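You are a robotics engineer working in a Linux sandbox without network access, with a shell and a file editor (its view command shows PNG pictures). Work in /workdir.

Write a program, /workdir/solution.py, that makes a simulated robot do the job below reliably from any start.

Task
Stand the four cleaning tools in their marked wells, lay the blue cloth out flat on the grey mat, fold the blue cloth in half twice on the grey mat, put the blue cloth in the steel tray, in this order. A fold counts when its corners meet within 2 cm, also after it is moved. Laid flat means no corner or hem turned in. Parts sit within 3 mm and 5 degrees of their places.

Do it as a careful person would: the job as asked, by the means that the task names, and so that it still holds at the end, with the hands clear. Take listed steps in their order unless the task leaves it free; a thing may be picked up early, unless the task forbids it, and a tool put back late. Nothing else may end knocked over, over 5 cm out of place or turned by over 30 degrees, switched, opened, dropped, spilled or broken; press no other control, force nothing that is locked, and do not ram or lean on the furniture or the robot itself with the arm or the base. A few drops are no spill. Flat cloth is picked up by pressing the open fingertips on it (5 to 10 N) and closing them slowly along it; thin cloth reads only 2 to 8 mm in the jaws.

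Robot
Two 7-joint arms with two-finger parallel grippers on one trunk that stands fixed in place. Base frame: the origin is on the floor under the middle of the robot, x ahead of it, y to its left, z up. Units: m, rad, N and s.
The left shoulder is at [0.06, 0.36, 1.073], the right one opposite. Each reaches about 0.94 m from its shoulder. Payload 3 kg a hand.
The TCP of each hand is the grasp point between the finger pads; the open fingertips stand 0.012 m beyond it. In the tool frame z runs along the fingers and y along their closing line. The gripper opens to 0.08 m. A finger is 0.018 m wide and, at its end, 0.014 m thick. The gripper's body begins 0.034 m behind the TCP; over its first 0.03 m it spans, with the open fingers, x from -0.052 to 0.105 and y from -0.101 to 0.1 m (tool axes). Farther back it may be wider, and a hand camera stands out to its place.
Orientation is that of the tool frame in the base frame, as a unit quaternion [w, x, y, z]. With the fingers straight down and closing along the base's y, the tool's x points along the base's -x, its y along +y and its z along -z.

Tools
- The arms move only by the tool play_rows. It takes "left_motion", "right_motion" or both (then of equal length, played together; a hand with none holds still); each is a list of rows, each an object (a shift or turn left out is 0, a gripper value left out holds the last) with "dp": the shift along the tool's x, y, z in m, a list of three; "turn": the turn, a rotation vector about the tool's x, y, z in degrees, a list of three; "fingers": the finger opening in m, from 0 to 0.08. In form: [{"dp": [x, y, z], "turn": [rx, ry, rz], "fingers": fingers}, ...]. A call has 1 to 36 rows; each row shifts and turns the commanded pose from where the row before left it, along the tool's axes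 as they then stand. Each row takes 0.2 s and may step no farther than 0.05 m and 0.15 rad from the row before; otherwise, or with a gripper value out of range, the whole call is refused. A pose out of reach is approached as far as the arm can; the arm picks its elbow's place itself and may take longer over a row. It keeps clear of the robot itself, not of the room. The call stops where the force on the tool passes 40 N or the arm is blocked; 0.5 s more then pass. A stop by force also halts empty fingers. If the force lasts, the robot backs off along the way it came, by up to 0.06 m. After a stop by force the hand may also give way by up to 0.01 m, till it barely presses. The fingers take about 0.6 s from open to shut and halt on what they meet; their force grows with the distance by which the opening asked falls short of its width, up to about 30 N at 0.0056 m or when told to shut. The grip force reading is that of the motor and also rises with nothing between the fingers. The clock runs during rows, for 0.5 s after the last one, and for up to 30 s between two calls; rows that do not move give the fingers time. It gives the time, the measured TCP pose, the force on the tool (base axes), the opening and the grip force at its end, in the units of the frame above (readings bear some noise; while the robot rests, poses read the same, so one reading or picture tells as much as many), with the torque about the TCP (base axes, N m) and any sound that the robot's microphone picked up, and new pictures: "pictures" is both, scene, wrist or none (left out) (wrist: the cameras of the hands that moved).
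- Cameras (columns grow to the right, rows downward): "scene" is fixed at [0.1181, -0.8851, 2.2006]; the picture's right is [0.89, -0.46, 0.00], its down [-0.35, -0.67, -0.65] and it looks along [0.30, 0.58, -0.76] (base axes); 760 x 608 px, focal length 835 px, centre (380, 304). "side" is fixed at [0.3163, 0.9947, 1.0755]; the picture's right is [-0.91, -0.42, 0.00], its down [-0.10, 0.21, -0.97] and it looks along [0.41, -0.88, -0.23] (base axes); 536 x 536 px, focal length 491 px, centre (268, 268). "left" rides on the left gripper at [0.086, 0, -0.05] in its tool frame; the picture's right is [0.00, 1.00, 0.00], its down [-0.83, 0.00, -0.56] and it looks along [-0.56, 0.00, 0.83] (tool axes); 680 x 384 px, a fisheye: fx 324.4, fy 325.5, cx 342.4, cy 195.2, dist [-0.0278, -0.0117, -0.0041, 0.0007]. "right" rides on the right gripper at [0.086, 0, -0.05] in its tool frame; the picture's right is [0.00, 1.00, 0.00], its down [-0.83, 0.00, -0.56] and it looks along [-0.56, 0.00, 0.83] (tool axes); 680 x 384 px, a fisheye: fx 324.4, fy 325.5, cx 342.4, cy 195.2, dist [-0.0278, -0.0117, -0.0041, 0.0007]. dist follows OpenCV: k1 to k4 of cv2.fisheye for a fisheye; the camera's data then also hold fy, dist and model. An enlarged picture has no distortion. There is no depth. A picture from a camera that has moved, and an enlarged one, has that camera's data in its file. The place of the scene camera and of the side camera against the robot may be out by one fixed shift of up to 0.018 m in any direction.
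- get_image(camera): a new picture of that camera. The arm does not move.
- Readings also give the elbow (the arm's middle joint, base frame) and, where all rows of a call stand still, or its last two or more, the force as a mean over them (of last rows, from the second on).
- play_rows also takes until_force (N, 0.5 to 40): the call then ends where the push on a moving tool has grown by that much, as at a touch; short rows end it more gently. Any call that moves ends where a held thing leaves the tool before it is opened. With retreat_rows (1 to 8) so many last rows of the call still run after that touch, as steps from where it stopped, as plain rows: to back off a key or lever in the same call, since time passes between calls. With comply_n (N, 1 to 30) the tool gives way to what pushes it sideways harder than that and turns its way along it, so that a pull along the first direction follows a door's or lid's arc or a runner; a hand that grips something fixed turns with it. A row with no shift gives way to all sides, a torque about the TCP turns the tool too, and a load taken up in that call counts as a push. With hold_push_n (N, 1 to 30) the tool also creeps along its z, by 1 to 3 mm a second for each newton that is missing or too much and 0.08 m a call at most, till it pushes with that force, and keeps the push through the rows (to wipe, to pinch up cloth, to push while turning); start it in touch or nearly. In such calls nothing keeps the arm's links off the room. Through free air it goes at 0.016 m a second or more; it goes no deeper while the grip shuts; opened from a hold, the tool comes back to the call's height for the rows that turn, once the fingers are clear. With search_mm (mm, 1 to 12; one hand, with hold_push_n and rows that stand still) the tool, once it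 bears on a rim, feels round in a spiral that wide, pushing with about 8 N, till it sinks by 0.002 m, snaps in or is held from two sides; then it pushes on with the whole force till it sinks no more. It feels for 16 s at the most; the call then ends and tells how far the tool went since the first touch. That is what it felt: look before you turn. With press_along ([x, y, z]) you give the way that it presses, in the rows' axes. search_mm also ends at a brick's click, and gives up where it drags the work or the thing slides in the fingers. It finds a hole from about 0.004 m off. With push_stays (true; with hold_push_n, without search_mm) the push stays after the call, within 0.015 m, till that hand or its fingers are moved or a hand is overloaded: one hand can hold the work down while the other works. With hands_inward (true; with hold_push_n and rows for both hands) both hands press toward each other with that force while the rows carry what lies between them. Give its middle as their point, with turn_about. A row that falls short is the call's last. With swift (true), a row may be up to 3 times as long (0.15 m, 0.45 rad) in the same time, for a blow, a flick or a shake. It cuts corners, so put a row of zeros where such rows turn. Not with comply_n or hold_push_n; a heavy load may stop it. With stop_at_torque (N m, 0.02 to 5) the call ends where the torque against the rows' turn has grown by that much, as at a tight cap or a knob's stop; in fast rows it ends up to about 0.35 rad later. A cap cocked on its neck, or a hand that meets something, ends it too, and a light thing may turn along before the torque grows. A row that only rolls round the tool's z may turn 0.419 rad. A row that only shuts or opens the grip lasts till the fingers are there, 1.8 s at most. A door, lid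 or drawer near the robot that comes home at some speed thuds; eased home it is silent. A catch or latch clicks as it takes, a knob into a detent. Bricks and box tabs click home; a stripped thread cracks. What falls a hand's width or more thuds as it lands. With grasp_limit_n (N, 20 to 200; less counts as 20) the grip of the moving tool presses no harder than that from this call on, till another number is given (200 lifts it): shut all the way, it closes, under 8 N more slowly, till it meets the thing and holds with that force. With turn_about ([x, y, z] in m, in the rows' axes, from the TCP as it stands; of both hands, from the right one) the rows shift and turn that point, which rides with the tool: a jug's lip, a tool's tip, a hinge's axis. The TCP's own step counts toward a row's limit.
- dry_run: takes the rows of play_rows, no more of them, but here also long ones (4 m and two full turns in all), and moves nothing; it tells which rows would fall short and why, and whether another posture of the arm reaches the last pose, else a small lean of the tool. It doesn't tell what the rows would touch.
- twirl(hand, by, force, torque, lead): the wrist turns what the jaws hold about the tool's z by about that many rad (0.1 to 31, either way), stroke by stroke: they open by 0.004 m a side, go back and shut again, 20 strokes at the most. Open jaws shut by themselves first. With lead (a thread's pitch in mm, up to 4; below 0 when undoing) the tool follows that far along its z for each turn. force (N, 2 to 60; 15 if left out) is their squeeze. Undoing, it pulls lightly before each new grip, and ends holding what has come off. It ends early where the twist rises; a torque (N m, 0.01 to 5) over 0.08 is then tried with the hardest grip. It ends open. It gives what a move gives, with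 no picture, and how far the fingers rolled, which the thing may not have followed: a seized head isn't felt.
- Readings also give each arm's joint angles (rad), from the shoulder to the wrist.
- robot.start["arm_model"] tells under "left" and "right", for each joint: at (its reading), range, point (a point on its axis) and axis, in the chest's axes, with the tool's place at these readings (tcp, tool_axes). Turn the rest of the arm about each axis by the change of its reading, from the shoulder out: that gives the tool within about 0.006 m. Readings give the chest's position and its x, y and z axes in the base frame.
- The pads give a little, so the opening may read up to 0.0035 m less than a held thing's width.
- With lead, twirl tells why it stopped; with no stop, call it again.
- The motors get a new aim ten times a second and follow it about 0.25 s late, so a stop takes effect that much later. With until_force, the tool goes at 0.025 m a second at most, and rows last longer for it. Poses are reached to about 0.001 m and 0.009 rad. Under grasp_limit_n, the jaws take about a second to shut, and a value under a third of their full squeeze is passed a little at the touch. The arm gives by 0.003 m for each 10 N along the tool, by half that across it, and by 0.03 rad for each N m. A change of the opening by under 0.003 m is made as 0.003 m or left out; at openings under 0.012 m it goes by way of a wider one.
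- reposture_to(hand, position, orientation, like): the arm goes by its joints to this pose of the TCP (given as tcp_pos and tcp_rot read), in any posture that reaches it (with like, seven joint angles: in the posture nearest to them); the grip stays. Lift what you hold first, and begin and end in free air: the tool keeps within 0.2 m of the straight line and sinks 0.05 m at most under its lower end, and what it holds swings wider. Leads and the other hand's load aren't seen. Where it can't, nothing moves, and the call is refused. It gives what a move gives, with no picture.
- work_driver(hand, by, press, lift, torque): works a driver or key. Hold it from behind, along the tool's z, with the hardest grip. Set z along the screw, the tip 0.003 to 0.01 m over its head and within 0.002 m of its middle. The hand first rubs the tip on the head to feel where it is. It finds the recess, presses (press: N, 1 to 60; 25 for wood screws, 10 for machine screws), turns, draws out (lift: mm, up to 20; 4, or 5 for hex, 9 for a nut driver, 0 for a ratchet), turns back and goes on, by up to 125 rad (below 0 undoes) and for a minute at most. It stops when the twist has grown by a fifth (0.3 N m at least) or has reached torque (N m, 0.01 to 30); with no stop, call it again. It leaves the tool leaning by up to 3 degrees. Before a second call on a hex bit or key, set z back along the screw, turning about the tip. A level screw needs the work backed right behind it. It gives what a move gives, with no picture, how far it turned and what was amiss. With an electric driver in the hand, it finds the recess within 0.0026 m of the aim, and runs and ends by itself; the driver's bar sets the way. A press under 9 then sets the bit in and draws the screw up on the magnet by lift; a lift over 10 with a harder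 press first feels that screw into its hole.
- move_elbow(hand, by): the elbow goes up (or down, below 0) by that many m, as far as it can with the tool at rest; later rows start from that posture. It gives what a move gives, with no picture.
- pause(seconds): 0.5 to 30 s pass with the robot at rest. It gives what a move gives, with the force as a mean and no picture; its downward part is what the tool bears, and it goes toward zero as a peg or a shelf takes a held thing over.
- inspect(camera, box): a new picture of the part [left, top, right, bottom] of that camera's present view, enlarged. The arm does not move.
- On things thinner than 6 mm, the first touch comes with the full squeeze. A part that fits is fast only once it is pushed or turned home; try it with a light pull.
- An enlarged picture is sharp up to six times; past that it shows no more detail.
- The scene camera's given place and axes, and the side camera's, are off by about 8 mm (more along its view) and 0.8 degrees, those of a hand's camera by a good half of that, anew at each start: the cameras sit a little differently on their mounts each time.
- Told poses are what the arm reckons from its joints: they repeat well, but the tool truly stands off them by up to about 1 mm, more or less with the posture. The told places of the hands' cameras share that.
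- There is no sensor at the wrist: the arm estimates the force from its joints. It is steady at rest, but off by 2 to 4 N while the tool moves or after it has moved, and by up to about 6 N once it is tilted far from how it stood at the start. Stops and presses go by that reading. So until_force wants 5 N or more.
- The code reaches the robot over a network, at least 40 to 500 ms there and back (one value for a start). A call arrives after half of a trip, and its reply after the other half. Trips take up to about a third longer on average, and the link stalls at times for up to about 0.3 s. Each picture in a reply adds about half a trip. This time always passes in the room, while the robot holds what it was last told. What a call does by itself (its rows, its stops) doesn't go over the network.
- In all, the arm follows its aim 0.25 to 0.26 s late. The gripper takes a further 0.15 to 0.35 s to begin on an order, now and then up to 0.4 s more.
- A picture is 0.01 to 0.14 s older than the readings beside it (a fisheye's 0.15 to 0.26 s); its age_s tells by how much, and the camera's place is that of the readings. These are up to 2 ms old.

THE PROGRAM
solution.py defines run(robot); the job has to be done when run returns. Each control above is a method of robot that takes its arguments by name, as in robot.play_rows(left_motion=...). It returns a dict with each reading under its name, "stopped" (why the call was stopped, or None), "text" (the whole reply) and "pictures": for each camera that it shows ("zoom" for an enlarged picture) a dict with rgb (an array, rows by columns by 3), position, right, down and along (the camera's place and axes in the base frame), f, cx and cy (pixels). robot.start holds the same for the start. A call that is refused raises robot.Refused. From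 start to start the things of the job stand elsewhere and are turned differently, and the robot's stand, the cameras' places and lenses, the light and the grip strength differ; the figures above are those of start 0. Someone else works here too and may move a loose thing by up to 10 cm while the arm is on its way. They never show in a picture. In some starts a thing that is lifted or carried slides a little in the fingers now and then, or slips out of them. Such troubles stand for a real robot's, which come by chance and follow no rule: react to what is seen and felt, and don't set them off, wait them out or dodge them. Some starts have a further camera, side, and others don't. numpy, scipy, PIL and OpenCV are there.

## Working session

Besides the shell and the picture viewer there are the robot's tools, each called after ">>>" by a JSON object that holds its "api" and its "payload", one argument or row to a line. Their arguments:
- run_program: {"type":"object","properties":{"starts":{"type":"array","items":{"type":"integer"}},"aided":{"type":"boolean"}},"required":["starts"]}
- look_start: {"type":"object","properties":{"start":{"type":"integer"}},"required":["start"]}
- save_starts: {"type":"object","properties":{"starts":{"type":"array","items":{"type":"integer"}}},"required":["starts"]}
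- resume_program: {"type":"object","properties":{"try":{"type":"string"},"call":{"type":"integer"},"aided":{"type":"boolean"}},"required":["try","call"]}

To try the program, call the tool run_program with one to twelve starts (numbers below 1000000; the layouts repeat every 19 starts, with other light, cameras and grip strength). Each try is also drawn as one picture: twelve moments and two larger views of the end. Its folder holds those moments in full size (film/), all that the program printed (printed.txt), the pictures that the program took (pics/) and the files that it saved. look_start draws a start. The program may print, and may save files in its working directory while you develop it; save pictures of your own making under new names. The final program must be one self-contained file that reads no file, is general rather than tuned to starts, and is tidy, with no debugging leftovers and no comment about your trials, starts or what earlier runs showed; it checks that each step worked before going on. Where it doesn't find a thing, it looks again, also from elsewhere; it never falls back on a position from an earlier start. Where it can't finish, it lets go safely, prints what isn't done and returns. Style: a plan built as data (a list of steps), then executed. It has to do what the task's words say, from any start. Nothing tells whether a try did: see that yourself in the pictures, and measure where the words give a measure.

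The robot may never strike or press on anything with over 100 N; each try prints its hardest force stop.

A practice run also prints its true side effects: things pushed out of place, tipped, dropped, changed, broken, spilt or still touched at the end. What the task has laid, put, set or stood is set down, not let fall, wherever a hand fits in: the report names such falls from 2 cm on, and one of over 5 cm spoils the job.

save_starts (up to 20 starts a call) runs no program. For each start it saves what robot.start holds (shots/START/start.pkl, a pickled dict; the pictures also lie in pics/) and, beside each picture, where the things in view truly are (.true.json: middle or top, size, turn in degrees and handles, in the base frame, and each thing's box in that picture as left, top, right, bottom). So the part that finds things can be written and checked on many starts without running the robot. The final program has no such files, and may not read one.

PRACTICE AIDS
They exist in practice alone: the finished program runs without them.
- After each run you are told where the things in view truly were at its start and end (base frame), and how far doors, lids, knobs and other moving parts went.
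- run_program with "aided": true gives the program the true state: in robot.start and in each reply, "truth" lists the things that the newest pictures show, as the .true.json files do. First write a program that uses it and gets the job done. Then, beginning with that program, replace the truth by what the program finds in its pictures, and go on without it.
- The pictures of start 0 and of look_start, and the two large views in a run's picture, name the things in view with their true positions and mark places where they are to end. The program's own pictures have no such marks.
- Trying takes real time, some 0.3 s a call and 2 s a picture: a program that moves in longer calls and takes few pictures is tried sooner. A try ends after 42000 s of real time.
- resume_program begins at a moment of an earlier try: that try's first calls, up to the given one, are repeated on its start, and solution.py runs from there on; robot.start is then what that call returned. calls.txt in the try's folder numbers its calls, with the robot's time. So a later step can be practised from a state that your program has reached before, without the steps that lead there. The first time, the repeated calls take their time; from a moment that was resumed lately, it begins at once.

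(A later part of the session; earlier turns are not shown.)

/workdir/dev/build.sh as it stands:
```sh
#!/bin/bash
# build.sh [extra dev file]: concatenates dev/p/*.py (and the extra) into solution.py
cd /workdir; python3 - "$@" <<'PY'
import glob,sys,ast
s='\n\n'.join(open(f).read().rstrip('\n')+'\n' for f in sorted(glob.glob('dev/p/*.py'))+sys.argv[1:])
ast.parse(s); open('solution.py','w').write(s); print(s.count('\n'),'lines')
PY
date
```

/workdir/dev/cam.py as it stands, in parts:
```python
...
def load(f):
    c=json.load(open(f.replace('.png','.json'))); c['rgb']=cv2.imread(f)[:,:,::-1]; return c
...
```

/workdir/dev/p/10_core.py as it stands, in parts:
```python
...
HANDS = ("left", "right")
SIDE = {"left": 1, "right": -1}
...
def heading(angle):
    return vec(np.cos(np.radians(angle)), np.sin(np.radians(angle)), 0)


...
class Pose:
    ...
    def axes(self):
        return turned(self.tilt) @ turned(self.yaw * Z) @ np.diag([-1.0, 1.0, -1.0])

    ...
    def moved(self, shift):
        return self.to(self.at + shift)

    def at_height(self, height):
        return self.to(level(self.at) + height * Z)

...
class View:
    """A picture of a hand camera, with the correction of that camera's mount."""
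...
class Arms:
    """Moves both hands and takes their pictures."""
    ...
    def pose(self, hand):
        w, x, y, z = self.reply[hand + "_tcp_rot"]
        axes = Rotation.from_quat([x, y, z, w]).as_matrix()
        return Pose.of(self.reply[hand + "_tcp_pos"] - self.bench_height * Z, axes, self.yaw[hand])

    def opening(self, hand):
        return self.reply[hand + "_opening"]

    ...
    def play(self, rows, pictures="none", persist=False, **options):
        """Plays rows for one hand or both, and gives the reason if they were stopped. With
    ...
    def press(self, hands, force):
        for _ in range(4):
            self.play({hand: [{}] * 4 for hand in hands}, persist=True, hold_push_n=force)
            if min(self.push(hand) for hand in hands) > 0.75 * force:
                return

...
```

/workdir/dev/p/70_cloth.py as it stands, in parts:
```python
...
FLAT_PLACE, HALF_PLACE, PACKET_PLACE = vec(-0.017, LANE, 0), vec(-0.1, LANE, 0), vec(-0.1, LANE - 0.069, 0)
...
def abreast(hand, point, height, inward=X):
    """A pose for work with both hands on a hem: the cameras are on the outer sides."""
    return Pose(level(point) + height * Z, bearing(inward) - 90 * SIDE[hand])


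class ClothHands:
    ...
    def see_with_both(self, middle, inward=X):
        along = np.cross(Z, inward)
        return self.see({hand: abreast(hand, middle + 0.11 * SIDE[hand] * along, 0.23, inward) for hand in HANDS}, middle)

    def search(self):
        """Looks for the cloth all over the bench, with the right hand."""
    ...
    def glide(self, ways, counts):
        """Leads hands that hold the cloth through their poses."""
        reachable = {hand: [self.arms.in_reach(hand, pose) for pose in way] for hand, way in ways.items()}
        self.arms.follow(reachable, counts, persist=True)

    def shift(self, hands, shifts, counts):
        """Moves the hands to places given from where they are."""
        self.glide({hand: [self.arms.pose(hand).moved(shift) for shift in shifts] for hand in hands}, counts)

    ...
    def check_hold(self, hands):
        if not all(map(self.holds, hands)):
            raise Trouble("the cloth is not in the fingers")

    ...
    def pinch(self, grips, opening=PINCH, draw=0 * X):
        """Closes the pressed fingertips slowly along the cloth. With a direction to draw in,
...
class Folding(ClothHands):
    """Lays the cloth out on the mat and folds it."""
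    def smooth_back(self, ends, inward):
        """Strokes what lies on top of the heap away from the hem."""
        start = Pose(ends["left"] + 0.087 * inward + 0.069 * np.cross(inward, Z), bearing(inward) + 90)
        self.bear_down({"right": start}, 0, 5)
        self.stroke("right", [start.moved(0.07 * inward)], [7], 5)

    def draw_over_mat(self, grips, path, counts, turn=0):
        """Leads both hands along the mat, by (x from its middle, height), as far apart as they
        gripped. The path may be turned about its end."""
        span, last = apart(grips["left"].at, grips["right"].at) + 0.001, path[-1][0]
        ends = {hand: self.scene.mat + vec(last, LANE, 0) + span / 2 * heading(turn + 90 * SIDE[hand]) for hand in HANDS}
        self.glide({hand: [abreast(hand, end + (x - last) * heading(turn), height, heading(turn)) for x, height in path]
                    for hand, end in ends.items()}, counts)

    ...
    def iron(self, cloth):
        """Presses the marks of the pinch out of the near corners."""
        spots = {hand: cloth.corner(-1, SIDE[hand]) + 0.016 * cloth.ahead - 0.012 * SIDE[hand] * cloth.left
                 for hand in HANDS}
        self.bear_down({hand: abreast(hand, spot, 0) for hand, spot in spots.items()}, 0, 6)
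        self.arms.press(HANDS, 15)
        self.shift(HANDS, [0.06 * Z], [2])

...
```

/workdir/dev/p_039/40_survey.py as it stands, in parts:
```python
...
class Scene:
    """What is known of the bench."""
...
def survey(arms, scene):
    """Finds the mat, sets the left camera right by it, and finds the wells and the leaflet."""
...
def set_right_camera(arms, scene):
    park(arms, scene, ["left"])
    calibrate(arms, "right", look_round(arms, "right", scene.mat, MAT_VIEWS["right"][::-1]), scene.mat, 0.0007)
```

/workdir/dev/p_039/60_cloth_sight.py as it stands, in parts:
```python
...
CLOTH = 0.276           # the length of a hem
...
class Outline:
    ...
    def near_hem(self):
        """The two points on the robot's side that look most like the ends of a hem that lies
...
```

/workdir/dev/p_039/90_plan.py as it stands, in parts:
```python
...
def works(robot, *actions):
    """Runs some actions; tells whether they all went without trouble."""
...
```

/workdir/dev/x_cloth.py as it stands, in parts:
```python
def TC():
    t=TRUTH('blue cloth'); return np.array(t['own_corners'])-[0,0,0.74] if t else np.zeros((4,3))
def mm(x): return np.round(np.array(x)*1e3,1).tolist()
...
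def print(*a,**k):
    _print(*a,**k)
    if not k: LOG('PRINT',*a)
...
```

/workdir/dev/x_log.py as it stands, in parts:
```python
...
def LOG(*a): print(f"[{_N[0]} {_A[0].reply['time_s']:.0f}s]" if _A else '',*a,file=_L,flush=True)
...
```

```bash
cd /workdir; cat dev/x_log.py dev/x_cloth.py dev/x_lay.py dev/x_res.py dev/lay2.py dev/n.py; cat dev/p/40_survey.py
```

```text
import pickle,traceback,functools
np.set_printoptions(precision=4,suppress=True,linewidth=200)
_L=open('log.txt','w'); _A=[]; _V=[]; _N=[0]
def LOG(*a): print(f"[{_N[0]} {_A[0].reply['time_s']:.0f}s]" if _A else '',*a,file=_L,flush=True)
def _f(x):
    if isinstance(x,Tool): return x.name
    if isinstance(x,Pose): return f'P({x.at} y{x.yaw:.0f} t{x.tilt[:2].round(1)})'
    if isinstance(x,Stance): return f'S({x.foot} {np.round(x.axis,3)})' if x.foot.ndim==1 else 'Ss'
    if isinstance(x,View): return f'V{x.n}'
    if isinstance(x,(tuple,list)): return '('+', '.join(_f(y) for y in x[:6])+')'
    if isinstance(x,dict): return '{'+', '.join(f'{_f(k)}:{_f(y)}' for k,y in x.items())+'}'
    if isinstance(x,(float,np.floating)): return f'{x:.4f}'
    if isinstance(x,np.ndarray): return str(x) if x.size<9 else 'arr'
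    if isinstance(x,(str,int,bool,np.bool_)) or x is None: return str(x)
    return '.'
def TRUTH(name):
    return _T.get(name)
_T={}
class _R:
    def __init__(s,r): s.r=r; s.start=r.start; s.Refused=r.Refused; s.t(r.start)
    def t(s,o):
        for t in o.get('truth') or []: _T[t['name']]=t
    def __getattr__(s,n):
        f=getattr(s.r,n)
        def g(**k):
            _N[0]+=1; o=f(**k); s.t(o)
            if o.get('stopped'): LOG('   STOP',o['stopped'][:110])
            for l in o['text'].split('\n'):
                if 'sound' in l.lower() or 'short' in l or 'reach' in l or 'heard' in l: LOG('   TEXT',l[:200])
            return o
        return g
def watch(owner,*names):
    for n in names:
        f=owner[n] if isinstance(owner,dict) else getattr(owner,n)
        def mk(f,n):
            @functools.wraps(f)
            def g(*a,**k):
                try: r=f(*a,**k)
                except Trouble as e: LOG(n,_f(a),'TROUBLE',e); raise
                x=''
                for t in a:
                    if isinstance(t,Tool) and TRUTH(t.name): x=f" | true {TRUTH(t.name)['centre']} tilt {TRUTH(t.name).get('tilt')}"
                LOG(n,_f([y for y in a if _f(y)!='.']),'->',_f(r),x); return r
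            return g
        if isinstance(owner,dict): owner[n]=mk(f,n)
        else: setattr(owner,n,mk(f,n))
_vi=View.__init__
def _vinit(s,arms,hand,picture):
    _vi(s,arms,hand,picture); s.n=_N[0]
    _V.append(dict(n=s.n,hand=hand,pic={k:v for k,v in picture.items() if k!='rgb'},axes=s.tool_axes,at=arms.pose(hand).at,yaw=arms.pose(hand).yaw,mount=dict(arms.mount),grey=dict(arms.grey),bench=arms.bench_height,opening=arms.opening(hand),truth=dict(_T)))
View.__init__=_vinit
_ai=Arms.__init__
def _ainit(s,robot): _ai(s,_R(robot)); _A.append(s)
Arms.__init__=_ainit
def guarded(f,*a):
    try: f(*a)
    except Exception as e: LOG(traceback.format_exc()); print('EXC',repr(e))
    pickle.dump(_V,open('views.pkl','wb'))
def TC():
    t=TRUTH('blue cloth'); return np.array(t['own_corners'])-[0,0,0.74] if t else np.zeros((4,3))
def mm(x): return np.round(np.array(x)*1e3,1).tolist()
def gap(C,pairs): return mm([np.linalg.norm(C[a]-C[b]) for a,b in pairs])
_f0=_f
def _f(x):
    if isinstance(x,Outline): return f'O(mid {x.middle[:2]} turn {bearing(x.ahead):.1f} size {mm(x.size)} area {x.area/CLOTH**2:.3f} whole {x.whole})'
    return _f0(x)
def _note(s,*v):
    C=TC(); LOG('NOTE',_f(v),'| true',mm(C)); _S.append((v[0],_N[0],C,s.scene.cloth.rim.astype('f4'),s.scene.mat,[x for x in v[1:] if not isinstance(x,Outline)])); pickle.dump(_S,open('notes.pkl','wb'))
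_S=[]
Folding.note=Stowing.note=_note
_fc=find_cloth
def find_cloth(v,*a):
    r=_fc(v,*a); C=TC()
    LOG('find_cloth',_f(v),_f(r),'| true corners to rim',mm([r.inside(c) for c in C]) if r else None,'sides',gap(C,[(0,1),(1,2),(2,3),(3,0)]),'diag',gap(C,[(0,2),(1,3)]),'z',mm(C[:,2])); return r
_nh=Outline.near_hem
def _near(s):
    e,n=_nh(s); C=TC(); LOG('   hem',mm([min((c-e[h] for c in C),key=np.linalg.norm) for h in HANDS])); return e,n
Outline.near_hem=_near
_p=ClothHands.pinch
def _pinch(s,g,*a):
    _p(s,g,*a); LOG('   pinched',[(s.arms.opening(h),round(s.arms.pose(h).at[2],4)) for h in g])
ClothHands.pinch=_pinch
watch(globals(),'find_tray','find_right_edge')
watch(Stowing,'clamp_corner')
_mp=make_plan
def make_plan(robot):
    P=_mp(robot)
    for st in P:
        def mk(st,f):
            def g(): LOG('=====',st.goal); return f()
            return g
        st.action=mk(st,st.action)
    return [st for st in P if not any(k in st.goal for k in SKIP)]
SKIP=[]
_print=print
def print(*a,**k):
    _print(*a,**k)
    if not k: LOG('PRINT',*a)
_run=run
def run(robot):
    guarded(_run,robot); C=TC()
    if C.any(): print('END gap',max(gap(C,itertools.combinations(range(4),2))))
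_rows=[]
def _rel(s,tag,pic=True):
    a=s.arms
    if pic: a.play({h:[{}] for h in HANDS},pictures='wrist',persist=True); [View(a,h,a.reply['pictures'][h]) for h in HANDS]
    C=TC(); out={}
    for h in HANDS:
        p=a.pose(h); c=min(C,key=lambda c:np.linalg.norm(c-p.at)); inward=heading(p.yaw+90*SIDE[h]); d=c-p.at
        out[h]=mm([d@inward,d@np.cross(Z,inward)*SIDE[h],d[2]])+[round(a.opening(h)*1e3,1)]
    LOG('REL',tag,out); _rows[-1][tag]=out; _rows[-1][tag+'_n']=_N[0]
def lay_out(self):
    rng=np.random.default_rng(int(self.scene.mat[0]*1e7)+len(_rows))
    if not _rows: 
        self.par={h:(float(rng.choice([0.010,0.013])),float(rng.choice([0.008,0.014,0.024]))) for h in HANDS}
    par=self.par; _rows.append({'par':par}); LOG('PAR',par)
    heap = self.search()
    ends, inward = heap.near_hem()
    if heap.area < 0.8 * CLOTH ** 2:
        self.smooth_back(ends, inward)
    ends, inward = self.see_with_both((ends["left"] + ends["right"]) / 2 + 0.06 * inward, inward).near_hem()
    along = np.cross(Z, inward)
    grips = {hand: abreast(hand, ends[hand] + par[hand][0] * inward - par[hand][1] * SIDE[hand] * along, 0, inward) for hand in HANDS}
    self.pinch(grips)
    _rel(self,'pinch')
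    self.glide({hand: [grip.at_height(0.06), grip.moved(0.03 * inward + 0.3 * Z)] for hand, grip in grips.items()}, [3, 9])
    self.check_hold(HANDS)
    self.draw_over_mat(grips, ((-0.1, 0.3), (0.123, 0.277), (0.123, 0.242), (0.043, 0.172), (-0.037, 0.097), (-0.1, 0.042), (-0.125, 0.019)), [9, 8, 1, 4, 4, 4, 3], 1)
    _rel(self,'laid')
    self.arms.press(HANDS, 5)
    self.arms.play({hand: [{"dp": (self.arms.pose(hand).axes.T @ X * -0.003).tolist(), "fingers": 0.005 * k}
                           for k in range(1, 9)] + [{}] for hand in HANDS}, persist=True, hold_push_n=5)
    self.shift(HANDS, [0.03 * Z, 0.15 * Z], [2, 3])
    cloth=self.see_with_both(self.scene.mat + FLAT_PLACE); _rows[-1]['free']=TC()-self.scene.mat
    self.iron(cloth)
    self.see_with_both(self.scene.mat + FLAT_PLACE); _rows[-1]['ironed']=TC()-self.scene.mat; _rows[-1]['rim']=self.scene.cloth.rim
    pickle.dump(_rows,open('lay.pkl','wb'))
def _run(robot):
    arms, scene = Arms(robot), Scene(); f=Folding(arms,scene)
    survey(arms,scene); set_right_camera(arms,scene)
    for k in range(5):
        if not works(robot,partial(lay_out,f)): works(robot,f.recover)

def _setup(robot):
    arms, scene = Arms(robot), Scene()
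    arms.mount={h:np.array(m) for h,m in {'left': [0.0011664338690005206, -0.001634679664169841, 0.007339550175545021, -0.7765328774970551, 0.029017009440416228, 0.5870675718913918], 'right': [0.0009939677645951044, 0.000832167554587796, 0.000957349472959885, -0.2714587838039842, -0.5733036935925749, -0.23268336299007603]}.items()}
    arms.grey={h:np.array(m,'f4') for h,m in {'left': [182.708984375, 171.2265625, 160.40626525878906], 'right': [168.56153869628906, 162.75, 142.35546875]}.items()}
    arms.bench_height=0.7392940342329508
    scene.mat=vec(.768,.115,0); scene.leaflet=np.array([[2.,2,2]]); scene.wells={TOOLS[0]:vec(2,2,0)}
    arms.yaw={'left':-90,'right':90}
    return arms,scene
import pickle,glob,sys,numpy as np
rows=[]
for d in sorted(glob.glob(f'runs/{sys.argv[1]}_start*')):
    R=pickle.load(open(d+'/lay.pkl','rb'))
    for h,ci in(('left',3),('right',0)):
        out=[]
        for r in R:
            if 'ironed' not in r: out.append('--'); continue
            p=r['pinch'][h]; out.append(f"({p[0]:.0f},{p[1]:.0f},{p[2]:.0f}|{p[3]:.0f}) {r['free'][ci][2]*1e3:.0f}>{r['ironed'][ci][2]*1e3:.0f}"+('T' if abs(r['ironed'][ci][0]+.152)>.02 else ''))
        rows.append((R[0]['par'][h][::-1],h[0],d[-2:],'  '.join(out)))
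    print(d[-2:],'far',[(r['ironed'][1:3,0]*1e3).round().astype(int).tolist() for r in R if 'ironed' in r])
for r in sorted(rows): print(*r)
import pickle,sys,glob,numpy as np,itertools
np.set_printoptions(precision=1,suppress=True,linewidth=220)
for d in sorted(sum([glob.glob(f'runs/{r}_start*') for r in sys.argv[1].split(',')],[])):
    try: S=pickle.load(open(d+'/notes.pkl','rb'))
    except Exception as e: print(d,'none'); continue
    print(d, 'mat',S[0][4][:2].round(3).tolist())
    for kind,n,C,rim,mat,x in S:
        if len(sys.argv)>2 and kind not in sys.argv[2].split(','): continue
        R=(C-mat)[:,:2]*1e3
        if kind=='flat':
            print(f'  {kind:8}{n:4}',R.round(0).astype(int).tolist(),'z',(C[:,2]*1e3).round(0).tolist(),x)
        elif kind in('half','edge'):
            print(f'  {kind:8}{n:4}',R.round(0).astype(int).tolist(),'C0-C1',R[0]-R[1],'C3-C2',R[3]-R[2])
        elif kind=='corner': pass
        else:
            g=max(np.linalg.norm(C[a]-C[b]) for a,b in itertools.combinations(range(4),2))*1e3
            print(f'  {kind:8}{n:4} C1',R[1].round(0),'C0',R[0]-R[1],'C2',R[2]-R[1],'C3',R[3]-R[1],'z',C[:,2]*1e3,f'gap {g:.1f}')
# ---------------------------------------------------------------------------- the survey

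OVERVIEWS = (Pose(vec(0.5, 0.18, 0.41), 0), Pose(vec(0.4, 0.1, 0.45), 0), Pose(vec(0.6, 0.25, 0.41), 0))
MAT_VIEWS = {   # from the middle of the mat
    "left": (Pose(vec(0, 0.14, 0.28), -175).leant(25, 0), Pose(vec(-0.03, 0.2, 0.26), -90).leant(20, 90),
             Pose(vec(-0.06, 0.2, 0.2), -10).leant(20, 170), Pose(vec(-0.1, 0.1, 0.26), 0),
             Pose(vec(-0.04, 0.16, 0.26), 80)),
    "right": (Pose(vec(0, -0.1, 0.28), 190).leant(25, 20), Pose(vec(-0.08, -0.16, 0.24), 90).leant(20, -90),
              Pose(vec(-0.1, -0.06, 0.24), -40), Pose(vec(-0.14, -0.14, 0.26), 0)),
}
PARKED = {"left": Pose(vec(-0.2, 0.3, 0.28), -45), "right": Pose(vec(-0.15, -0.42, 0.28), 45)}


@dataclass
class Scene:
    """What is known of the bench."""
    mat: np.ndarray = None
    leaflet: np.ndarray = None
    wells: dict = field(default_factory=dict)
    stances: dict = field(default_factory=dict)
    cloth: "Outline" = None
    tray: tuple = None          # its middle and its turn
    edge: float = None          # the y of the bench's right edge

    def obstacles(self, but=None):
        rims = [well + (tool.foot_radius + 0.0045) * heading(angle) + height * Z
                for tool, well in self.wells.items() for angle in range(0, 360, 30) for height in (0.01, WELL_RIM)]
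        tools = [tool.surface(stance) for tool, stance in self.stances.items() if tool is not but]
        return np.concatenate([self.leaflet, rims, *tools])


def look_round(arms, hand, mat, poses):
    return [view for pose in poses for view in arms.look_from({hand: pose.moved(mat)})]


def survey(arms, scene):
    """Finds the mat, sets the left camera right by it, and finds the wells and the leaflet."""
    arms.rise(HANDS, 0.36)
    arms.move({"right": Pose(vec(0.4, -0.36, 0.38), 0)})
    for pose in OVERVIEWS:
        mat = find_mat(arms.look_from({"left": pose}))
        if mat is not None:
            break
    else:
        raise Trouble("the mat is not to be seen")
    views = look_round(arms, "left", mat, MAT_VIEWS["left"])
    scene.mat = calibrate(arms, "left", views, mat, 0.03)
    scene.leaflet = find_leaflet(views, scene.mat)
    for tool in TOOLS:
        scene.wells[tool], clearness = find_well(views, tool, scene.mat + 0.26 * Y, (0.18, 0.07), 0.0005)
        if clearness < 0.15:
            raise Trouble(f"the well of the {tool.name} is not to be seen")


def park(arms, scene, hands):
    arms.rise(hands, 0.16)
    arms.move({hand: PARKED[hand].moved(scene.mat) for hand in hands}, 0.048)


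def set_right_camera(arms, scene):
    park(arms, scene, ["left"])
    calibrate(arms, "right", look_round(arms, "right", scene.mat, MAT_VIEWS["right"][::-1]), scene.mat, 0.0007)
```

```bash
cd /workdir; cp -r dev/p dev/p_040; cat dev/smoke.py | head -80; cat dev/top.py | head -60; cat dev/l.sh
```

```text
"""runs solution.py against a kinematic dummy that draws a flat scene"""
import pickle,os,sys,numpy as np,cv2
from scipy.spatial.transform import Rotation as Rot
os.makedirs('/tmp/smoke',exist_ok=True); os.chdir('/tmp/smoke')
G={}; exec(compile(open('/workdir/solution.py').read(),'solution.py','exec'),G)
S=pickle.load(open('/workdir/shots/0/start.pkl','rb')); m=np.array([.718,.165,0])
def sq(c,a,b,t=0):
    R=Rot.from_rotvec([0,0,t],degrees=True).as_matrix(); return [m+c+R@np.array([i*a,j*b,0]) for i,j in((1,1),(1,-1),(-1,-1),(-1,1))]
V=lambda x,y:np.array([x,y,0.])
SH={'lay':sq(V(-.1,-.33),.08,.135),'flat':sq(V(-.025,-.026),.137,.137),'half':sq(V(-.1,-.026),.071,.137),'packet':sq(V(-.1,-.095),.071,.071),
    'edge':sq(V(-.085,-.535-.036+.098),.071,.071,33),'tray':sq(V(.145,-.325),.071,.071)}
class Rb:
    class Refused(Exception): pass
    def __init__(s):
        s.start=dict(S); s.o=dict(S); s.state='lay'; s.t=0; s.n=0
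    def pic(s,h):
        w,x,y,z=s.o[h+'_tcp_rot']; R=Rot.from_quat([x,y,z,w]).as_matrix(); p=dict(S['pictures'][h])
        p.update(position=s.o[h+'_tcp_pos']+R@[.086,0,-.05],right=R@[0,1,0],down=R@[-.829,0,-.559],along=R@[-.559,0,.829])
        a=G['Arms'].__new__(G['Arms']); a.mount={h:np.zeros(6)}; a.bench_height=.74; v=G['View'].__new__(G['View']); v.arms,v.hand,v.picture,v.tool_axes=a,h,p,R
        im=np.zeros((384,680,3),np.uint8); im[:]=(150,120,70)
        P=v.points(np.dstack(np.meshgrid(np.arange(680.),np.arange(384.))),0.002); up=v.rays(np.dstack(np.meshgrid(np.arange(680.),np.arange(384.))))[...,2]>0
        def fill(q,c):
            k=~up
            for i in range(4): e=q[(i+1)%4]-q[i]; d=P-q[i]; k=k&(e[0]*d[...,1]-e[1]*d[...,0]<0)
            im[k]=c
        fill(sq(V(.1,0),.33,.535),(60,60,62)); fill(sq(V(0,0),.18,.175),(140,140,140)); fill(sq(V(.145,-.325),.112,.112),(170,150,110)); fill(SH[s.state],(60,100,185))
        p['rgb']=im; return p
    def play_rows(s,pictures='none',**k):
        s.n+=1; o=s.o=dict(s.o); hs=[h for h in('left','right') if h+'_motion' in k]
        assert len({len(k[h+'_motion']) for h in hs})==1
        for h in hs:
            w,x,y,z=o[h+'_tcp_rot']; R=Rot.from_quat([x,y,z,w]); p=np.array(o[h+'_tcp_pos']); assert 0<len(k[h+'_motion'])<=36
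            for r in k[h+'_motion']:
                dp=np.array(r.get('dp',[0,0,0])); tn=np.array(r.get('turn',[0,0,0])); assert np.linalg.norm(dp)<=.05 and np.linalg.norm(tn)<=8.59,r
                p=p+R.apply(dp); R=R*Rot.from_rotvec(tn,degrees=True)
                if 'fingers' in r: assert 0<=r['fingers']<=.08; o[h+'_opening']=max(.002,r['fingers'])
            x,y,z,w=R.as_quat(); o[h+'_tcp_rot']=np.array([w,x,y,z]); o[h+'_tcp_pos']=p; o[h+'_force']=np.array([0,0,k.get('hold_push_n',0)])
        o['time_s']+=.5+.2*len(k[hs[0]+'_motion']); o['stopped']=None; o['text']=''
        o['pictures']={h:s.pic(h) for h in hs} if pictures!='none' else {}
        return o
R=Rb()
def sv(arms,scene):
    scene.mat=m; scene.leaflet=np.array([[2.,2,2]])
    for t,x in zip(G['TOOLS'],(.1075,.0335,-.034,-.0955)): scene.wells[t]=m+V(x,.23); scene.stances[t]=G['Stance'](m+[x,.23,.006],np.array([0,0,1.]))
G['survey']=sv
def after(c,n,st):
    f=getattr(G[c],n)
    def g(s,*a): r=f(s,*a); R.state=st if c!='Folding' or n!='draw_over_mat' else {'lay':'flat','flat':'half'}[R.state]; return r
    setattr(G[c],n,g)
after('Folding','draw_over_mat',0); after('Folding','fold_second','packet'); after('Stowing','slide_to_edge','edge'); after('Stowing','put_in_tray','tray')
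if len(sys.argv)>1: G['run']=G.get('_run',G['run']); np.seterr(all='raise')
G['run'](R); print(R.n,'calls',round(R.o['time_s']),'s')
if os.path.exists('log.txt') and 'Traceback' in open('log.txt').read(): print(open('log.txt').read()[-1200:])
from off import *
def top(views,mid,r=0.19,step=0.0006):
    g=Grid(level(mid)+0.003*Z,r,r,step)
    im=np.dstack([np.nan_to_num(from_above(views,g,lambda c,k=k:c[...,k])) for k in range(3)])
    return (im*150)[::-1,::-1]
def loadall(run):
    import json,os
    out={}; files=[]
    for f in sorted(glob.glob(f'/workdir/runs/{run}/pics/*.json')):
        if f.endswith('.true.json'): continue
        j=json.load(open(f)); files.append([f[:-5]+'.png',np.r_[j['position'],j['along'],j['f']/1000]])
    for d in pickle.load(open(f'/workdir/runs/{run}/views.pkl','rb')):
        key=np.r_[d['pic']['position'],d['pic']['along'],d['pic']['f']/1000]
        c=[f for f in files if abs(f[1]-key).max()<1e-5]
        if not c or not os.path.exists(c[0][0]): continue
        files=[f for f in files if f is not c[0]]
        a=Arms(FR({})); a.mount=d['mount']; a.grey=d['grey']; a.bench_height=d['bench']
        v=mkview(a,d['hand'],{**d['pic'],'rgb':cv2.imread(c[0][0])[...,::-1]},d['axes']); v.pose=Pose.of(d['at'],d['axes'],d['yaw']); v.truth=d['truth']; v.n=d['n']; v.file=c[0][0]; out.setdefault(d['n'],[]).append(v)
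    return out
def mat_of(run): return pickle.load(open(f'/workdir/runs/{run}/notes.pkl','rb'))[0][4]
#!/bin/bash
# l.sh RUN_startS [pattern]
grep -v '^\[.*\] plan\|find_well\|^  File\|^    \|^Traceback' runs/$1/log.txt | grep -E "${2:-.}" | sed 's/ 0\./ ./g; s/-0\./-./g; s/\[0\./[./g; s/  */ /g' | cut -c1-${3:-260}
```

```bash
cd /workdir; python3 dev/lay2.py 041 | head -14; cat > dev/x_lay.py <<'EOF'
_rows=[]
PATHS={'A':(((-0.1,0.3),(0.125,0.287),(0.085,0.27),(0.05,0.237),(-0.02,0.15),(-0.1,0.055),(-0.135,0.019)),[9,5,1,1,3,4,3])}
ORDER='AA'
GRIP=(0.011,0.013)
def _rel(s,tag,pic=True):
    a=s.arms
    if pic: a.play({h:[{}] for h in HANDS},pictures='wrist',persist=True); [View(a,h,a.reply['pictures'][h]) for h in HANDS]
    C=TC(); out={}
    for h in HANDS:
        p=a.pose(h); c=min(C,key=lambda c:np.linalg.norm(c-p.at)); inward=heading(p.yaw+90*SIDE[h]); d=c-p.at
        out[h]=mm([d@inward,d@np.cross(Z,inward)*SIDE[h],d[2]])+[round(a.opening(h)*1e3,1)]
    LOG('REL',tag,out); _rows[-1][tag]=out; _rows[-1][tag+'_n']=_N[0]
def lay_out(self,v):
    par={h:GRIP for h in HANDS}; _rows.append({'par':par,'v':v}); LOG('PAR',par,v)
    heap = self.search()
    ends, inward = heap.near_hem()
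    if heap.area < 0.8 * CLOTH ** 2:
        self.smooth_back(ends, inward)
    ends, inward = self.see_with_both((ends["left"] + ends["right"]) / 2 + 0.06 * inward, inward).near_hem()
    along = np.cross(Z, inward)
    grips = {hand: abreast(hand, ends[hand] + par[hand][0] * inward - par[hand][1] * SIDE[hand] * along, 0, inward) for hand in HANDS}
    self.pinch(grips)
    _rel(self,'pinch')
    self.glide({hand: [grip.at_height(0.06), grip.moved(0.03 * inward + 0.3 * Z)] for hand, grip in grips.items()}, [3, 9])
    self.check_hold(HANDS); t=self.arms.reply['time_s']
    self.draw_over_mat(grips, *PATHS[v], 1); LOG('lay time',self.arms.reply['time_s']-t,sum(PATHS[v][1])*.2+.5)
    _rel(self,'laid')
    self.arms.press(HANDS, 5)
    self.arms.play({hand: [{"dp": (self.arms.pose(hand).axes.T @ X * -0.003).tolist(), "fingers": 0.005 * k}
                           for k in range(1, 9)] + [{}] for hand in HANDS}, persist=True, hold_push_n=5)
    self.shift(HANDS, [0.03 * Z, 0.15 * Z], [2, 3])
    cloth=self.see_with_both(self.scene.mat + FLAT_PLACE); _rows[-1]['free']=TC()-self.scene.mat
    self.iron(cloth)
    self.see_with_both(self.scene.mat + FLAT_PLACE); _rows[-1]['ironed']=TC()-self.scene.mat; _rows[-1]['rim']=self.scene.cloth.rim; _rows[-1]['n']=_N[0]
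    pickle.dump(_rows,open('lay.pkl','wb'))
def _run(robot):
    arms, scene = Arms(robot), Scene(); f=Folding(arms,scene)
    survey(arms,scene); set_right_camera(arms,scene)
    for v in ORDER:
        if not works(robot,partial(lay_out,f,v)): works(robot,f.recover)
EOF
cat > dev/lay3.py <<'EOF'
import pickle,glob,sys,numpy as np
for d in sorted(sum([glob.glob(f'runs/{r}_start*') for r in sys.argv[1].split(',')],[])):
    try: R=pickle.load(open(d+'/lay.pkl','rb'))
    except Exception: print(d,'none'); continue
    for r in R:
        if 'ironed' not in r: print(d[5:],'--'); continue
        C=r['ironed']*1e3; F=r['free']*1e3
        s=[np.linalg.norm(C[a]-C[b]) for a,b in((0,1),(2,3),(1,2),(3,0))]
        print(d[5:],r.get('v'),r.get('n'),'x',C[:,0].round().astype(int).tolist(),'y',C[:,1].round().astype(int).tolist(),'sides',np.round(s).astype(int).tolist(),'z',F[:,2].round().astype(int).tolist(),C[:,2].round().astype(int).tolist(),
          ' '.join(f"({p[0]:.0f},{p[1]:.0f},{p[2]:.0f}|{p[3]:.0f})" for p in r['pinch'].values()),'TUCK' if min(s[:2])<258 else '','EAR' if C[:,2].max()>7 else '')
EOF
dev/build.sh dev/x_log.py dev/x_cloth.py dev/x_lay.py; python3 dev/smoke.py; python3 dev/lay3.py 041 | head -30
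```

```text
38 far [[117, 116], [119, 117], [118, 118], [118, 115], [122, 116]]
39 far [[117, 116], [118, 118], [119, 115], [119, 116], [118, 116]]
40 far [[119, 116], [121, 114], [123, 116], [121, 116], [122, 116]]
41 far [[122, 114], [120, 117], [120, 116], [120, 118], [121, 118]]
42 far [[118, 114], [120, 115], [118, 114], [118, 115], [118, 114]]
43 far [[117, 115], [118, 118], [120, 117], [118, 116], [118, 117]]
44 far [[117, 119], [119, 99], [120, 105], [118, 103], [120, 103]]
45 far [[116, 115], [116, 101], [118, 98], [118, 97], [119, 99]]
46 far [[68, 118], [68, 62], [68, 61], [71, 60], [68, 61]]
47 far [[116, 116], [117, 116], [117, 116], [120, 116], [118, 115]]
48 far [[119, 116], [120, 117], [119, 119], [118, 118], [120, 115]]
49 far [[76, 112], [117, 113], [119, 98], [119, 93], [120, 100]]
(0.008, 0.01) l 41 (-0,7,-12|2) 3>3  (-0,10,-12|2) 3>3  (-0,12,-12|2) 3>3  (0,12,-12|2) 3>3  (0,12,-13|2) 3>3
(0.008, 0.01) l 42 (0,7,-12|2) 3>3  (-0,9,-13|2) 3>3  (0,12,-13|2) 3>3  (-0,12,-13|2) 3>3  (-0,11,-13|2) 3>3
1729 lines
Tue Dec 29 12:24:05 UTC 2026
67 calls 112 s
041_start38 None None x [-149, 117, 116, -155] y [-162, -162, 114, 108] sides [266, 271, 276, 270] z [3, 3, 3, 3] [3, 3, 3, 3] (-0,13,-11|2) (-1,15,-11|2)  
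041_start38 None None x [-149, 119, 117, -155] y [-162, -158, 118, 110] sides [268, 272, 276, 272] z [3, 3, 3, 3] [3, 3, 3, 3] (0,15,-12|2) (-1,16,-12|2)  
041_start38 None None x [-151, 118, 118, -154] y [-164, -158, 117, 112] sides [269, 272, 275, 276] z [3, 3, 3, 3] [3, 3, 3, 3] (-0,15,-12|2) (-0,17,-12|2)  
041_start38 None None x [-152, 118, 115, -157] y [-162, -152, 124, 114] sides [270, 272, 276, 276] z [3, 3, 3, 3] [3, 3, 3, 3] (-1,19,-12|2) (-1,18,-12|2)  
041_start38 None None x [-149, 122, 116, -155] y [-165, -151, 125, 112] sides [271, 271, 276, 277] z [3, 3, 3, 3] [3, 3, 3, 3] (-0,19,-12|2) (0,18,-11|2)  
041_start39 None None x [-150, 117, 116, -156] y [-161, -163, 113, 107] sides [267, 272, 276, 268] z [3, 3, 3, 3] [3, 3, 3, 3] (-1,13,-13|2) (-0,14,-12|2)  
041_start39 None None x [-150, 118, 118, -154] y [-162, -161, 115, 110] sides [268, 272, 276, 272] z [4, 3, 3, 3] [3, 3, 3, 3] (-0,15,-13|2) (-0,17,-12|2)  
041_start39 None None x [-150, 119, 115, -158] y [-165, -157, 119, 110] sides [269, 273, 276, 275] z [4, 3, 3, 3] [3, 3, 3, 3] (-0,16,-13|2) (0,18,-11|2)  
041_start39 None None x [-149, 119, 116, -157] y [-166, -158, 119, 109] sides [268, 273, 277, 275] z [4, 3, 3, 3] [3, 3, 3, 3] (-1,15,-13|2) (0,17,-12|2)  
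041_start39 None None x [-151, 118, 116, -156] y [-165, -157, 119, 112] sides [269, 272, 276, 277] z [3, 3, 3, 3] [3, 3, 3, 3] (-0,18,-13|2) (-0,19,-12|2)  
041_start40 None None x [-148, 119, 116, -155] y [-159, -156, 120, 113] sides [267, 271, 276, 272] z [3, 3, 3, 3] [3, 3, 3, 3] (-0,17,-14|2) (0,9,-13|2)  
041_start40 None None x [-151, 121, 114, -156] y [-161, -152, 124, 115] sides [272, 270, 276, 276] z [3, 3, 3, 3] [3, 3, 3, 3] (-0,18,-14|2) (1,12,-14|2)  
041_start40 None None x [-148, 123, 116, -157] y [-163, -153, 125, 114] sides [271, 273, 278, 277] z [3, 3, 3, 3] [3, 3, 3, 3] (0,17,-13|2) (1,12,-13|2)  
041_start40 None None x [-148, 121, 116, -157] y [-162, -152, 126, 114] sides [269, 273, 278, 276] z [3, 3, 3, 3] [3, 3, 3, 3] (0,19,-13|2) (1,11,-13|2)  
041_start40 None None x [-149, 122, 116, -156] y [-162, -151, 127, 116] sides [271, 272, 278, 278] z [3, 3, 3, 3] [3, 3, 3, 3] (-0,18,-13|2) (0,12,-13|2)  
041_start41 None None x [-145, 122, 114, -157] y [-163, -159, 118, 106] sides [267, 271, 277, 269] z [3, 3, 3, 3] [3, 3, 3, 3] (-0,7,-12|2) (-0,6,-12|2)  
041_start41 None None x [-149, 120, 117, -155] y [-161, -159, 118, 112] sides [269, 272, 277, 273] z [3, 3, 3, 3] [3, 3, 3, 3] (-0,10,-12|2) (-1,10,-13|2)  
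041_start41 None None x [-149, 120, 116, -157] y [-162, -156, 121, 113] sides [269, 273, 277, 275] z [3, 3, 3, 3] [3, 3, 3, 3] (-0,12,-12|2) (-0,11,-12|2)  
041_start41 None None x [-149, 120, 118, -154] y [-164, -158, 119, 111] sides [269, 272, 277, 275] z [3, 3, 3, 3] [3, 3, 3, 3] (0,12,-12|2) (-0,12,-13|2)  
041_start41 None None x [-149, 121, 118, -154] y [-163, -156, 121, 113] sides [270, 272, 277, 276] z [3, 3, 3, 3] [3, 3, 3, 3] (0,12,-13|2) (-0,10,-12|2)  
041_start42 None None x [-148, 118, 114, -156] y [-162, -161, 115, 108] sides [266, 270, 276, 270] z [3, 3, 3, 3] [3, 3, 3, 3] (0,7,-12|2) (-1,9,-14|2)  
041_start42 None None x [-149, 120, 115, -156] y [-164, -158, 117, 109] sides [269, 271, 275, 273] z [3, 3, 3, 3] [3, 3, 3, 3] (-0,9,-13|2) (0,10,-13|2)  
041_start42 None None x [-151, 118, 114, -158] y [-164, -156, 120, 112] sides [269, 272, 276, 276] z [3, 3, 3, 3] [3, 3, 3, 3] (0,12,-13|2) (-0,13,-13|2)  
041_start42 None None x [-151, 118, 115, -157] y [-164, -156, 120, 112] sides [269, 272, 276, 276] z [3, 3, 3, 3] [3, 3, 3, 3] (-0,12,-13|2) (-1,12,-13|2)  
041_start42 None None x [-152, 118, 114, -158] y [-165, -155, 121, 111] sides [270, 272, 276, 276] z [3, 3, 3, 3] [3, 3, 3, 3] (-0,11,-13|2) (-1,12,-14|2)  
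041_start43 None None x [-150, 117, 115, -156] y [-159, -160, 117, 110] sides [267, 271, 277, 269] z [3, 3, 3, 3] [3, 3, 3, 3] (1,15,-13|2) (-0,14,-12|2)  
041_start43 None None x [-150, 118, 118, -154] y [-162, -160, 116, 111] sides [268, 272, 276, 273] z [4, 3, 3, 3] [3, 3, 3, 3] (-0,16,-13|2) (-0,16,-12|2)  
041_start43 None None x [-148, 120, 117, -155] y [-164, -157, 119, 111] sides [268, 272, 276, 275] z [3, 3, 3, 3] [3, 3, 3, 3] (-0,16,-12|2) (-1,17,-13|2)  
041_start43 None None x [-150, 118, 116, -156] y [-165, -157, 119, 110] sides [268, 272, 276, 275] z [3, 3, 3, 3] [3, 3, 3, 3] (-0,18,-13|2) (-1,17,-13|2)  
041_start43 None None x [-149, 118, 117, -155] y [-164, -155, 121, 113] sides [267, 272, 276, 277] z [3, 3, 3, 3] [3, 3, 3, 3] (-0,18,-13|2) (-0,18,-12|2)  Exception ignored on flushing sys.stdout:
BrokenPipeError: [Errno 32] Broken pipe
```

```bash
cd /workdir; python3 dev/lay3.py 041 | grep -E "start(44|45|46|49)" | cut -c1-190
```

```text
041_start44 None None x [-148, 117, 119, -151] y [-169, -173, 103, 96] sides [265, 270, 276, 265] z [5, 3, 3, 10] [3, 3, 3, 8] (0,2,-3|2) (-5,23,-13|2)  EAR
041_start44 None None x [-147, 119, 99, -167] y [-168, -146, 129, 99] sides [267, 268, 276, 268] z [4, 3, 3, 13] [3, 3, 3, 7] (-1,6,-0|2) (2,26,-12|2)  EAR
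041_start44 None None x [-146, 120, 105, -164] y [-171, -151, 125, 101] sides [267, 270, 276, 273] z [4, 3, 3, 12] [3, 3, 3, 9] (-0,9,-4|2) (-2,27,-12|2)  EAR
041_start44 None None x [-148, 118, 103, -164] y [-170, -150, 127, 100] sides [267, 268, 277, 271] z [4, 3, 3, 14] [3, 3, 3, 10] (-1,7,-1|2) (-3,28,-12|2)  EAR
041_start44 None None x [-148, 120, 103, -164] y [-169, -148, 129, 101] sides [269, 269, 278, 271] z [4, 3, 3, 13] [3, 3, 3, 10] (-0,8,-2|2) (-3,26,-13|2)  EAR
041_start45 None None x [-149, 116, 115, -156] y [-160, -158, 116, 94] sides [265, 272, 274, 254] z [4, 3, 3, 3] [3, 3, 3, 3] (-9,20,-12|2) (1,24,-11|2)  
041_start45 None None x [-151, 116, 101, -168] y [-158, -139, 135, 96] sides [268, 272, 274, 255] z [4, 3, 3, 3] [3, 3, 3, 3] (-12,19,-7|2) (-1,26,-11|3)  
041_start45 None None x [-149, 118, 98, -171] y [-160, -135, 139, 95] sides [268, 273, 275, 256] z [5, 3, 3, 3] [3, 3, 3, 3] (-7,21,5|2) (-1,27,-11|2)  
041_start45 None None x [-148, 118, 97, -144] y [-160, -131, 143, 108] sides [268, 244, 275, 268] z [4, 3, 3, 3] [3, 3, 3, 3] (-0,20,-13|2) (-3,26,-12|2) TUCK 
041_start45 None None x [-146, 119, 99, -121] y [-164, -137, 139, 93] sides [266, 225, 277, 258] z [5, 3, 3, 3] [4, 3, 3, 3] (1,15,-13|8) (-1,28,-10|2) TUCK 
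041_start46 None None x [-148, 68, 118, -155] y [-162, -157, 107, 108] sides [216, 273, 269, 270] z [3, 3, 3, 3] [3, 3, 3, 3] (0,8,-13|2) (-0,7,-13|2) TUCK 
041_start46 None None x [-152, 68, 62, -155] y [-163, -159, 114, 110] sides [220, 217, 273, 273] z [3, 7, 3, 3] [3, 7, 3, 3] (0,9,-12|2) (-0,9,-14|2) TUCK EAR
041_start46 None None x [-151, 68, 61, -156] y [-163, -155, 118, 112] sides [219, 217, 273, 275] z [3, 7, 3, 3] [3, 7, 3, 3] (0,11,-12|2) (-1,11,-13|2) TUCK EAR
041_start46 None None x [-148, 71, 60, -156] y [-165, -152, 120, 112] sides [219, 216, 272, 277] z [3, 6, 3, 3] [3, 7, 3, 3] (1,12,-12|2) (-0,12,-13|2) TUCK EAR
041_start46 None None x [-151, 68, 61, -156] y [-167, -155, 116, 111] sides [219, 217, 271, 278] z [3, 6, 3, 3] [3, 7, 3, 3] (0,10,-13|2) (-0,12,-13|2) TUCK EAR
041_start49 None None x [-149, 76, 112, -160] y [-152, -138, 126, 114] sides [225, 272, 266, 266] z [3, 3, 3, 3] [3, 3, 3, 3] (-11,19,-13|2) (-0,9,-13|2) TUCK 
041_start49 None None x [-152, 117, 113, -156] y [-153, -149, 128, 102] sides [269, 270, 277, 255] z [3, 3, 3, 3] [3, 3, 3, 3] (-12,19,-13|2) (-0,9,-13|2)  
041_start49 None None x [-151, 119, 98, -170] y [-151, -125, 150, 105] sides [271, 272, 276, 257] z [3, 3, 3, 3] [3, 3, 3, 3] (-14,15,-2|2) (-0,10,-14|2)  
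041_start49 None None x [-150, 119, 93, -168] y [-152, -121, 155, 102] sides [271, 266, 277, 255] z [3, 3, 3, 3] [3, 3, 3, 3] (-11,20,-13|2) (-0,10,-12|2)  
041_start49 None None x [-150, 120, 100, -164] y [-151, -124, 152, 106] sides [271, 268, 277, 257] z [3, 3, 3, 3] [3, 3, 3, 3] (-11,25,-12|2) (-0,11,-14|2)  
```

>>> {"api": "run_program", "payload": {
  "starts": [46,49,44,45],
  "aided": true
}}

```text
start 46: the program ran to its end; ended at 174 s after 90 calls; force stops 0; side effects: none; picture: runs/042_start46/film.png
truly, at the start (base frame, m): dust blower middle [0.487, 0.431, 0.797], turned 128.0 degrees; dropper bottle middle [0.734, 0.407, 0.785], turned 43.0 degrees; swab tube middle [0.601, 0.435, 0.789], turned -103.0 degrees; lens brush middle [0.631, 0.381, 0.791], turned -92.0 degrees; blue cloth middle [0.497, -0.282, 0.746], its own corners [[0.449, -0.404, 0.741], [0.609, -0.413, 0.741], [0.475, -0.204, 0.749], [0.398, -0.144, 0.741]], 51% lying open; grey mat top [0.618, 0.065, 0.742], turned -90.0 degrees; steel tray top [0.763, -0.26, 0.744], turned -90.0 degrees; steel tray middle [0.763, -0.26, 0.752], turned -90.0 degrees; thumb nut middle [0.618, 0.598, 0.746], turned 90.0 degrees; cooling plate middle [0.643, 0.698, 0.745], turned -90.0 degrees; thumb nut middle [0.688, 0.598, 0.746], turned 90.0 degrees
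truly, at the end (base frame, m): dust blower middle [0.487, 0.431, 0.797], turned 128.0 degrees; dropper bottle middle [0.734, 0.407, 0.785], turned 43.0 degrees; swab tube middle [0.601, 0.435, 0.789], turned -103.0 degrees; lens brush middle [0.631, 0.381, 0.791], turned -92.0 degrees; blue cloth middle [0.575, 0.042, 0.744], its own corners [[0.455, -0.101, 0.743], [0.709, -0.09, 0.743], [0.696, 0.185, 0.743], [0.45, 0.172, 0.743]], 93% lying open; grey mat top [0.618, 0.065, 0.742], turned -90.0 degrees; steel tray top [0.763, -0.26, 0.744], turned -90.0 degrees; steel tray middle [0.763, -0.26, 0.752], turned -90.0 degrees; leaflet middle [0.959, 0.195, 0.873], turned -91.0 degrees
END gap 374.0

start 49: the program ran to its end; ended at 184 s after 83 calls; force stops 0; side effects: none; picture: runs/042_start49/film.png
truly, at the start (base frame, m): dust blower middle [0.499, 0.408, 0.797], turned 115.0 degrees; dropper bottle middle [0.567, 0.418, 0.785], turned 75.0 degrees; swab tube middle [0.844, 0.401, 0.789], turned -60.0 degrees; lens brush middle [0.719, 0.486, 0.791], turned -106.0 degrees; blue cloth middle [0.551, -0.213, 0.746], its own corners [[0.476, -0.318, 0.741], [0.627, -0.367, 0.741], [0.552, -0.127, 0.746], [0.489, -0.054, 0.743]], 51% lying open; grey mat top [0.668, 0.115, 0.742], turned -90.0 degrees; steel tray top [0.813, -0.21, 0.744], turned -90.0 degrees; steel tray middle [0.813, -0.21, 0.752], turned -90.0 degrees
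truly, at the end (base frame, m): dust blower middle [0.499, 0.408, 0.797], turned 115.0 degrees; dropper bottle middle [0.567, 0.418, 0.785], turned 75.0 degrees; swab tube middle [0.844, 0.401, 0.789], turned -60.0 degrees; lens brush middle [0.719, 0.486, 0.791], turned -106.0 degrees; blue cloth middle [0.577, 0.11, 0.744], its own corners [[0.533, -0.044, 0.743], [0.723, 0.002, 0.743], [0.667, 0.27, 0.743], [0.462, 0.203, 0.745]], 78% lying open; grey mat top [0.668, 0.115, 0.742], turned -90.0 degrees; steel tray top [0.813, -0.21, 0.744], turned -90.0 degrees; steel tray middle [0.813, -0.21, 0.752], turned -90.0 degrees; leaflet middle [0.985, 0.222, 0.873], turned -93.0 degrees
END gap 341.4

start 44: the program ran to its end; ended at 183 s after 86 calls; force stops 0; side effects: none; picture: runs/042_start44/film.png
truly, at the start (base frame, m): dust blower middle [0.577, 0.46, 0.797], turned 70.0 degrees; dropper bottle middle [0.649, 0.496, 0.785], turned -121.0 degrees; swab tube middle [0.854, 0.47, 0.789], turned -86.0 degrees; lens brush middle [0.751, 0.453, 0.791], turned -117.0 degrees; blue cloth middle [0.628, -0.226, 0.746], its own corners [[0.56, -0.337, 0.741], [0.716, -0.374, 0.741], [0.619, -0.144, 0.749], [0.555, -0.073, 0.741]], 52% lying open; grey mat top [0.768, 0.115, 0.742], turned -90.0 degrees; steel tray top [0.913, -0.21, 0.744], turned -90.0 degrees
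truly, at the end (base frame, m): dust blower middle [0.577, 0.46, 0.797], turned 70.0 degrees; dropper bottle middle [0.649, 0.496, 0.785], turned -121.0 degrees; swab tube middle [0.854, 0.47, 0.789], turned -86.0 degrees; lens brush middle [0.751, 0.453, 0.791], turned -117.0 degrees; blue cloth middle [0.712, 0.099, 0.745], its own corners [[0.604, -0.048, 0.743], [0.846, -0.031, 0.743], [0.828, 0.244, 0.743], [0.617, 0.224, 0.743]], 88% lying open; grey mat top [0.768, 0.115, 0.742], turned -90.0 degrees; steel tray top [0.913, -0.21, 0.744], turned -90.0 degrees; steel tray middle [0.913, -0.21, 0.752], turned -90.0 degrees; leaflet middle [1.075, 0.167, 0.873], turned -90.0 degrees
END gap 368.0

start 45: the program ran to its end; ended at 180 s after 86 calls; force stops 0; side effects: none; picture: runs/042_start45/film.png
truly, at the start (base frame, m): dust blower middle [0.524, 0.376, 0.797], turned -86.0 degrees; dropper bottle middle [0.614, 0.437, 0.785], turned 36.0 degrees; swab tube middle [0.744, 0.397, 0.789], turned -72.0 degrees; lens brush middle [0.681, 0.405, 0.791], turned -58.0 degrees; blue cloth middle [0.537, -0.288, 0.746], its own corners [[0.483, -0.405, 0.741], [0.641, -0.425, 0.741], [0.52, -0.208, 0.749], [0.447, -0.144, 0.741]], 51% lying open; grey mat top [0.618, 0.065, 0.742], turned -90.0 degrees; steel tray top [0.763, -0.26, 0.744], turned -90.0 degrees; steel tray middle [0.763, -0.26, 0.752], turned -90.0 degrees; thumb nut middle [0.618, 0.598, 0.746], turned 90.0 degrees; thumb nut middle [0.688, 0.598, 0.746], turned 90.0 degrees; leaflet middle [0.941, 0.214, 0.873], turned -82.0 degrees; thumb nut middle [0.758, 0.598, 0.746], turned 90.0 degrees; glass trap chamber middle [0.833, 0.598, 0.775], turned -90.0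 degrees
truly, at the end (base frame, m): dust blower middle [0.524, 0.376, 0.797], turned -86.0 degrees; dropper bottle middle [0.614, 0.437, 0.785], turned 36.0 degrees; swab tube middle [0.744, 0.397, 0.789], turned -72.0 degrees; lens brush middle [0.681, 0.405, 0.791], turned -58.0 degrees; blue cloth middle [0.571, 0.042, 0.744], its own corners [[0.451, -0.101, 0.743], [0.707, -0.09, 0.743], [0.693, 0.187, 0.743], [0.465, 0.17, 0.743]], 92% lying open; grey mat top [0.618, 0.065, 0.742], turned -90.0 degrees; steel tray top [0.763, -0.26, 0.744], turned -90.0 degrees; steel tray middle [0.763, -0.26, 0.752], turned -90.0 degrees; leaflet middle [0.941, 0.214, 0.873], turned -82.0 degrees
END gap 376.2
```

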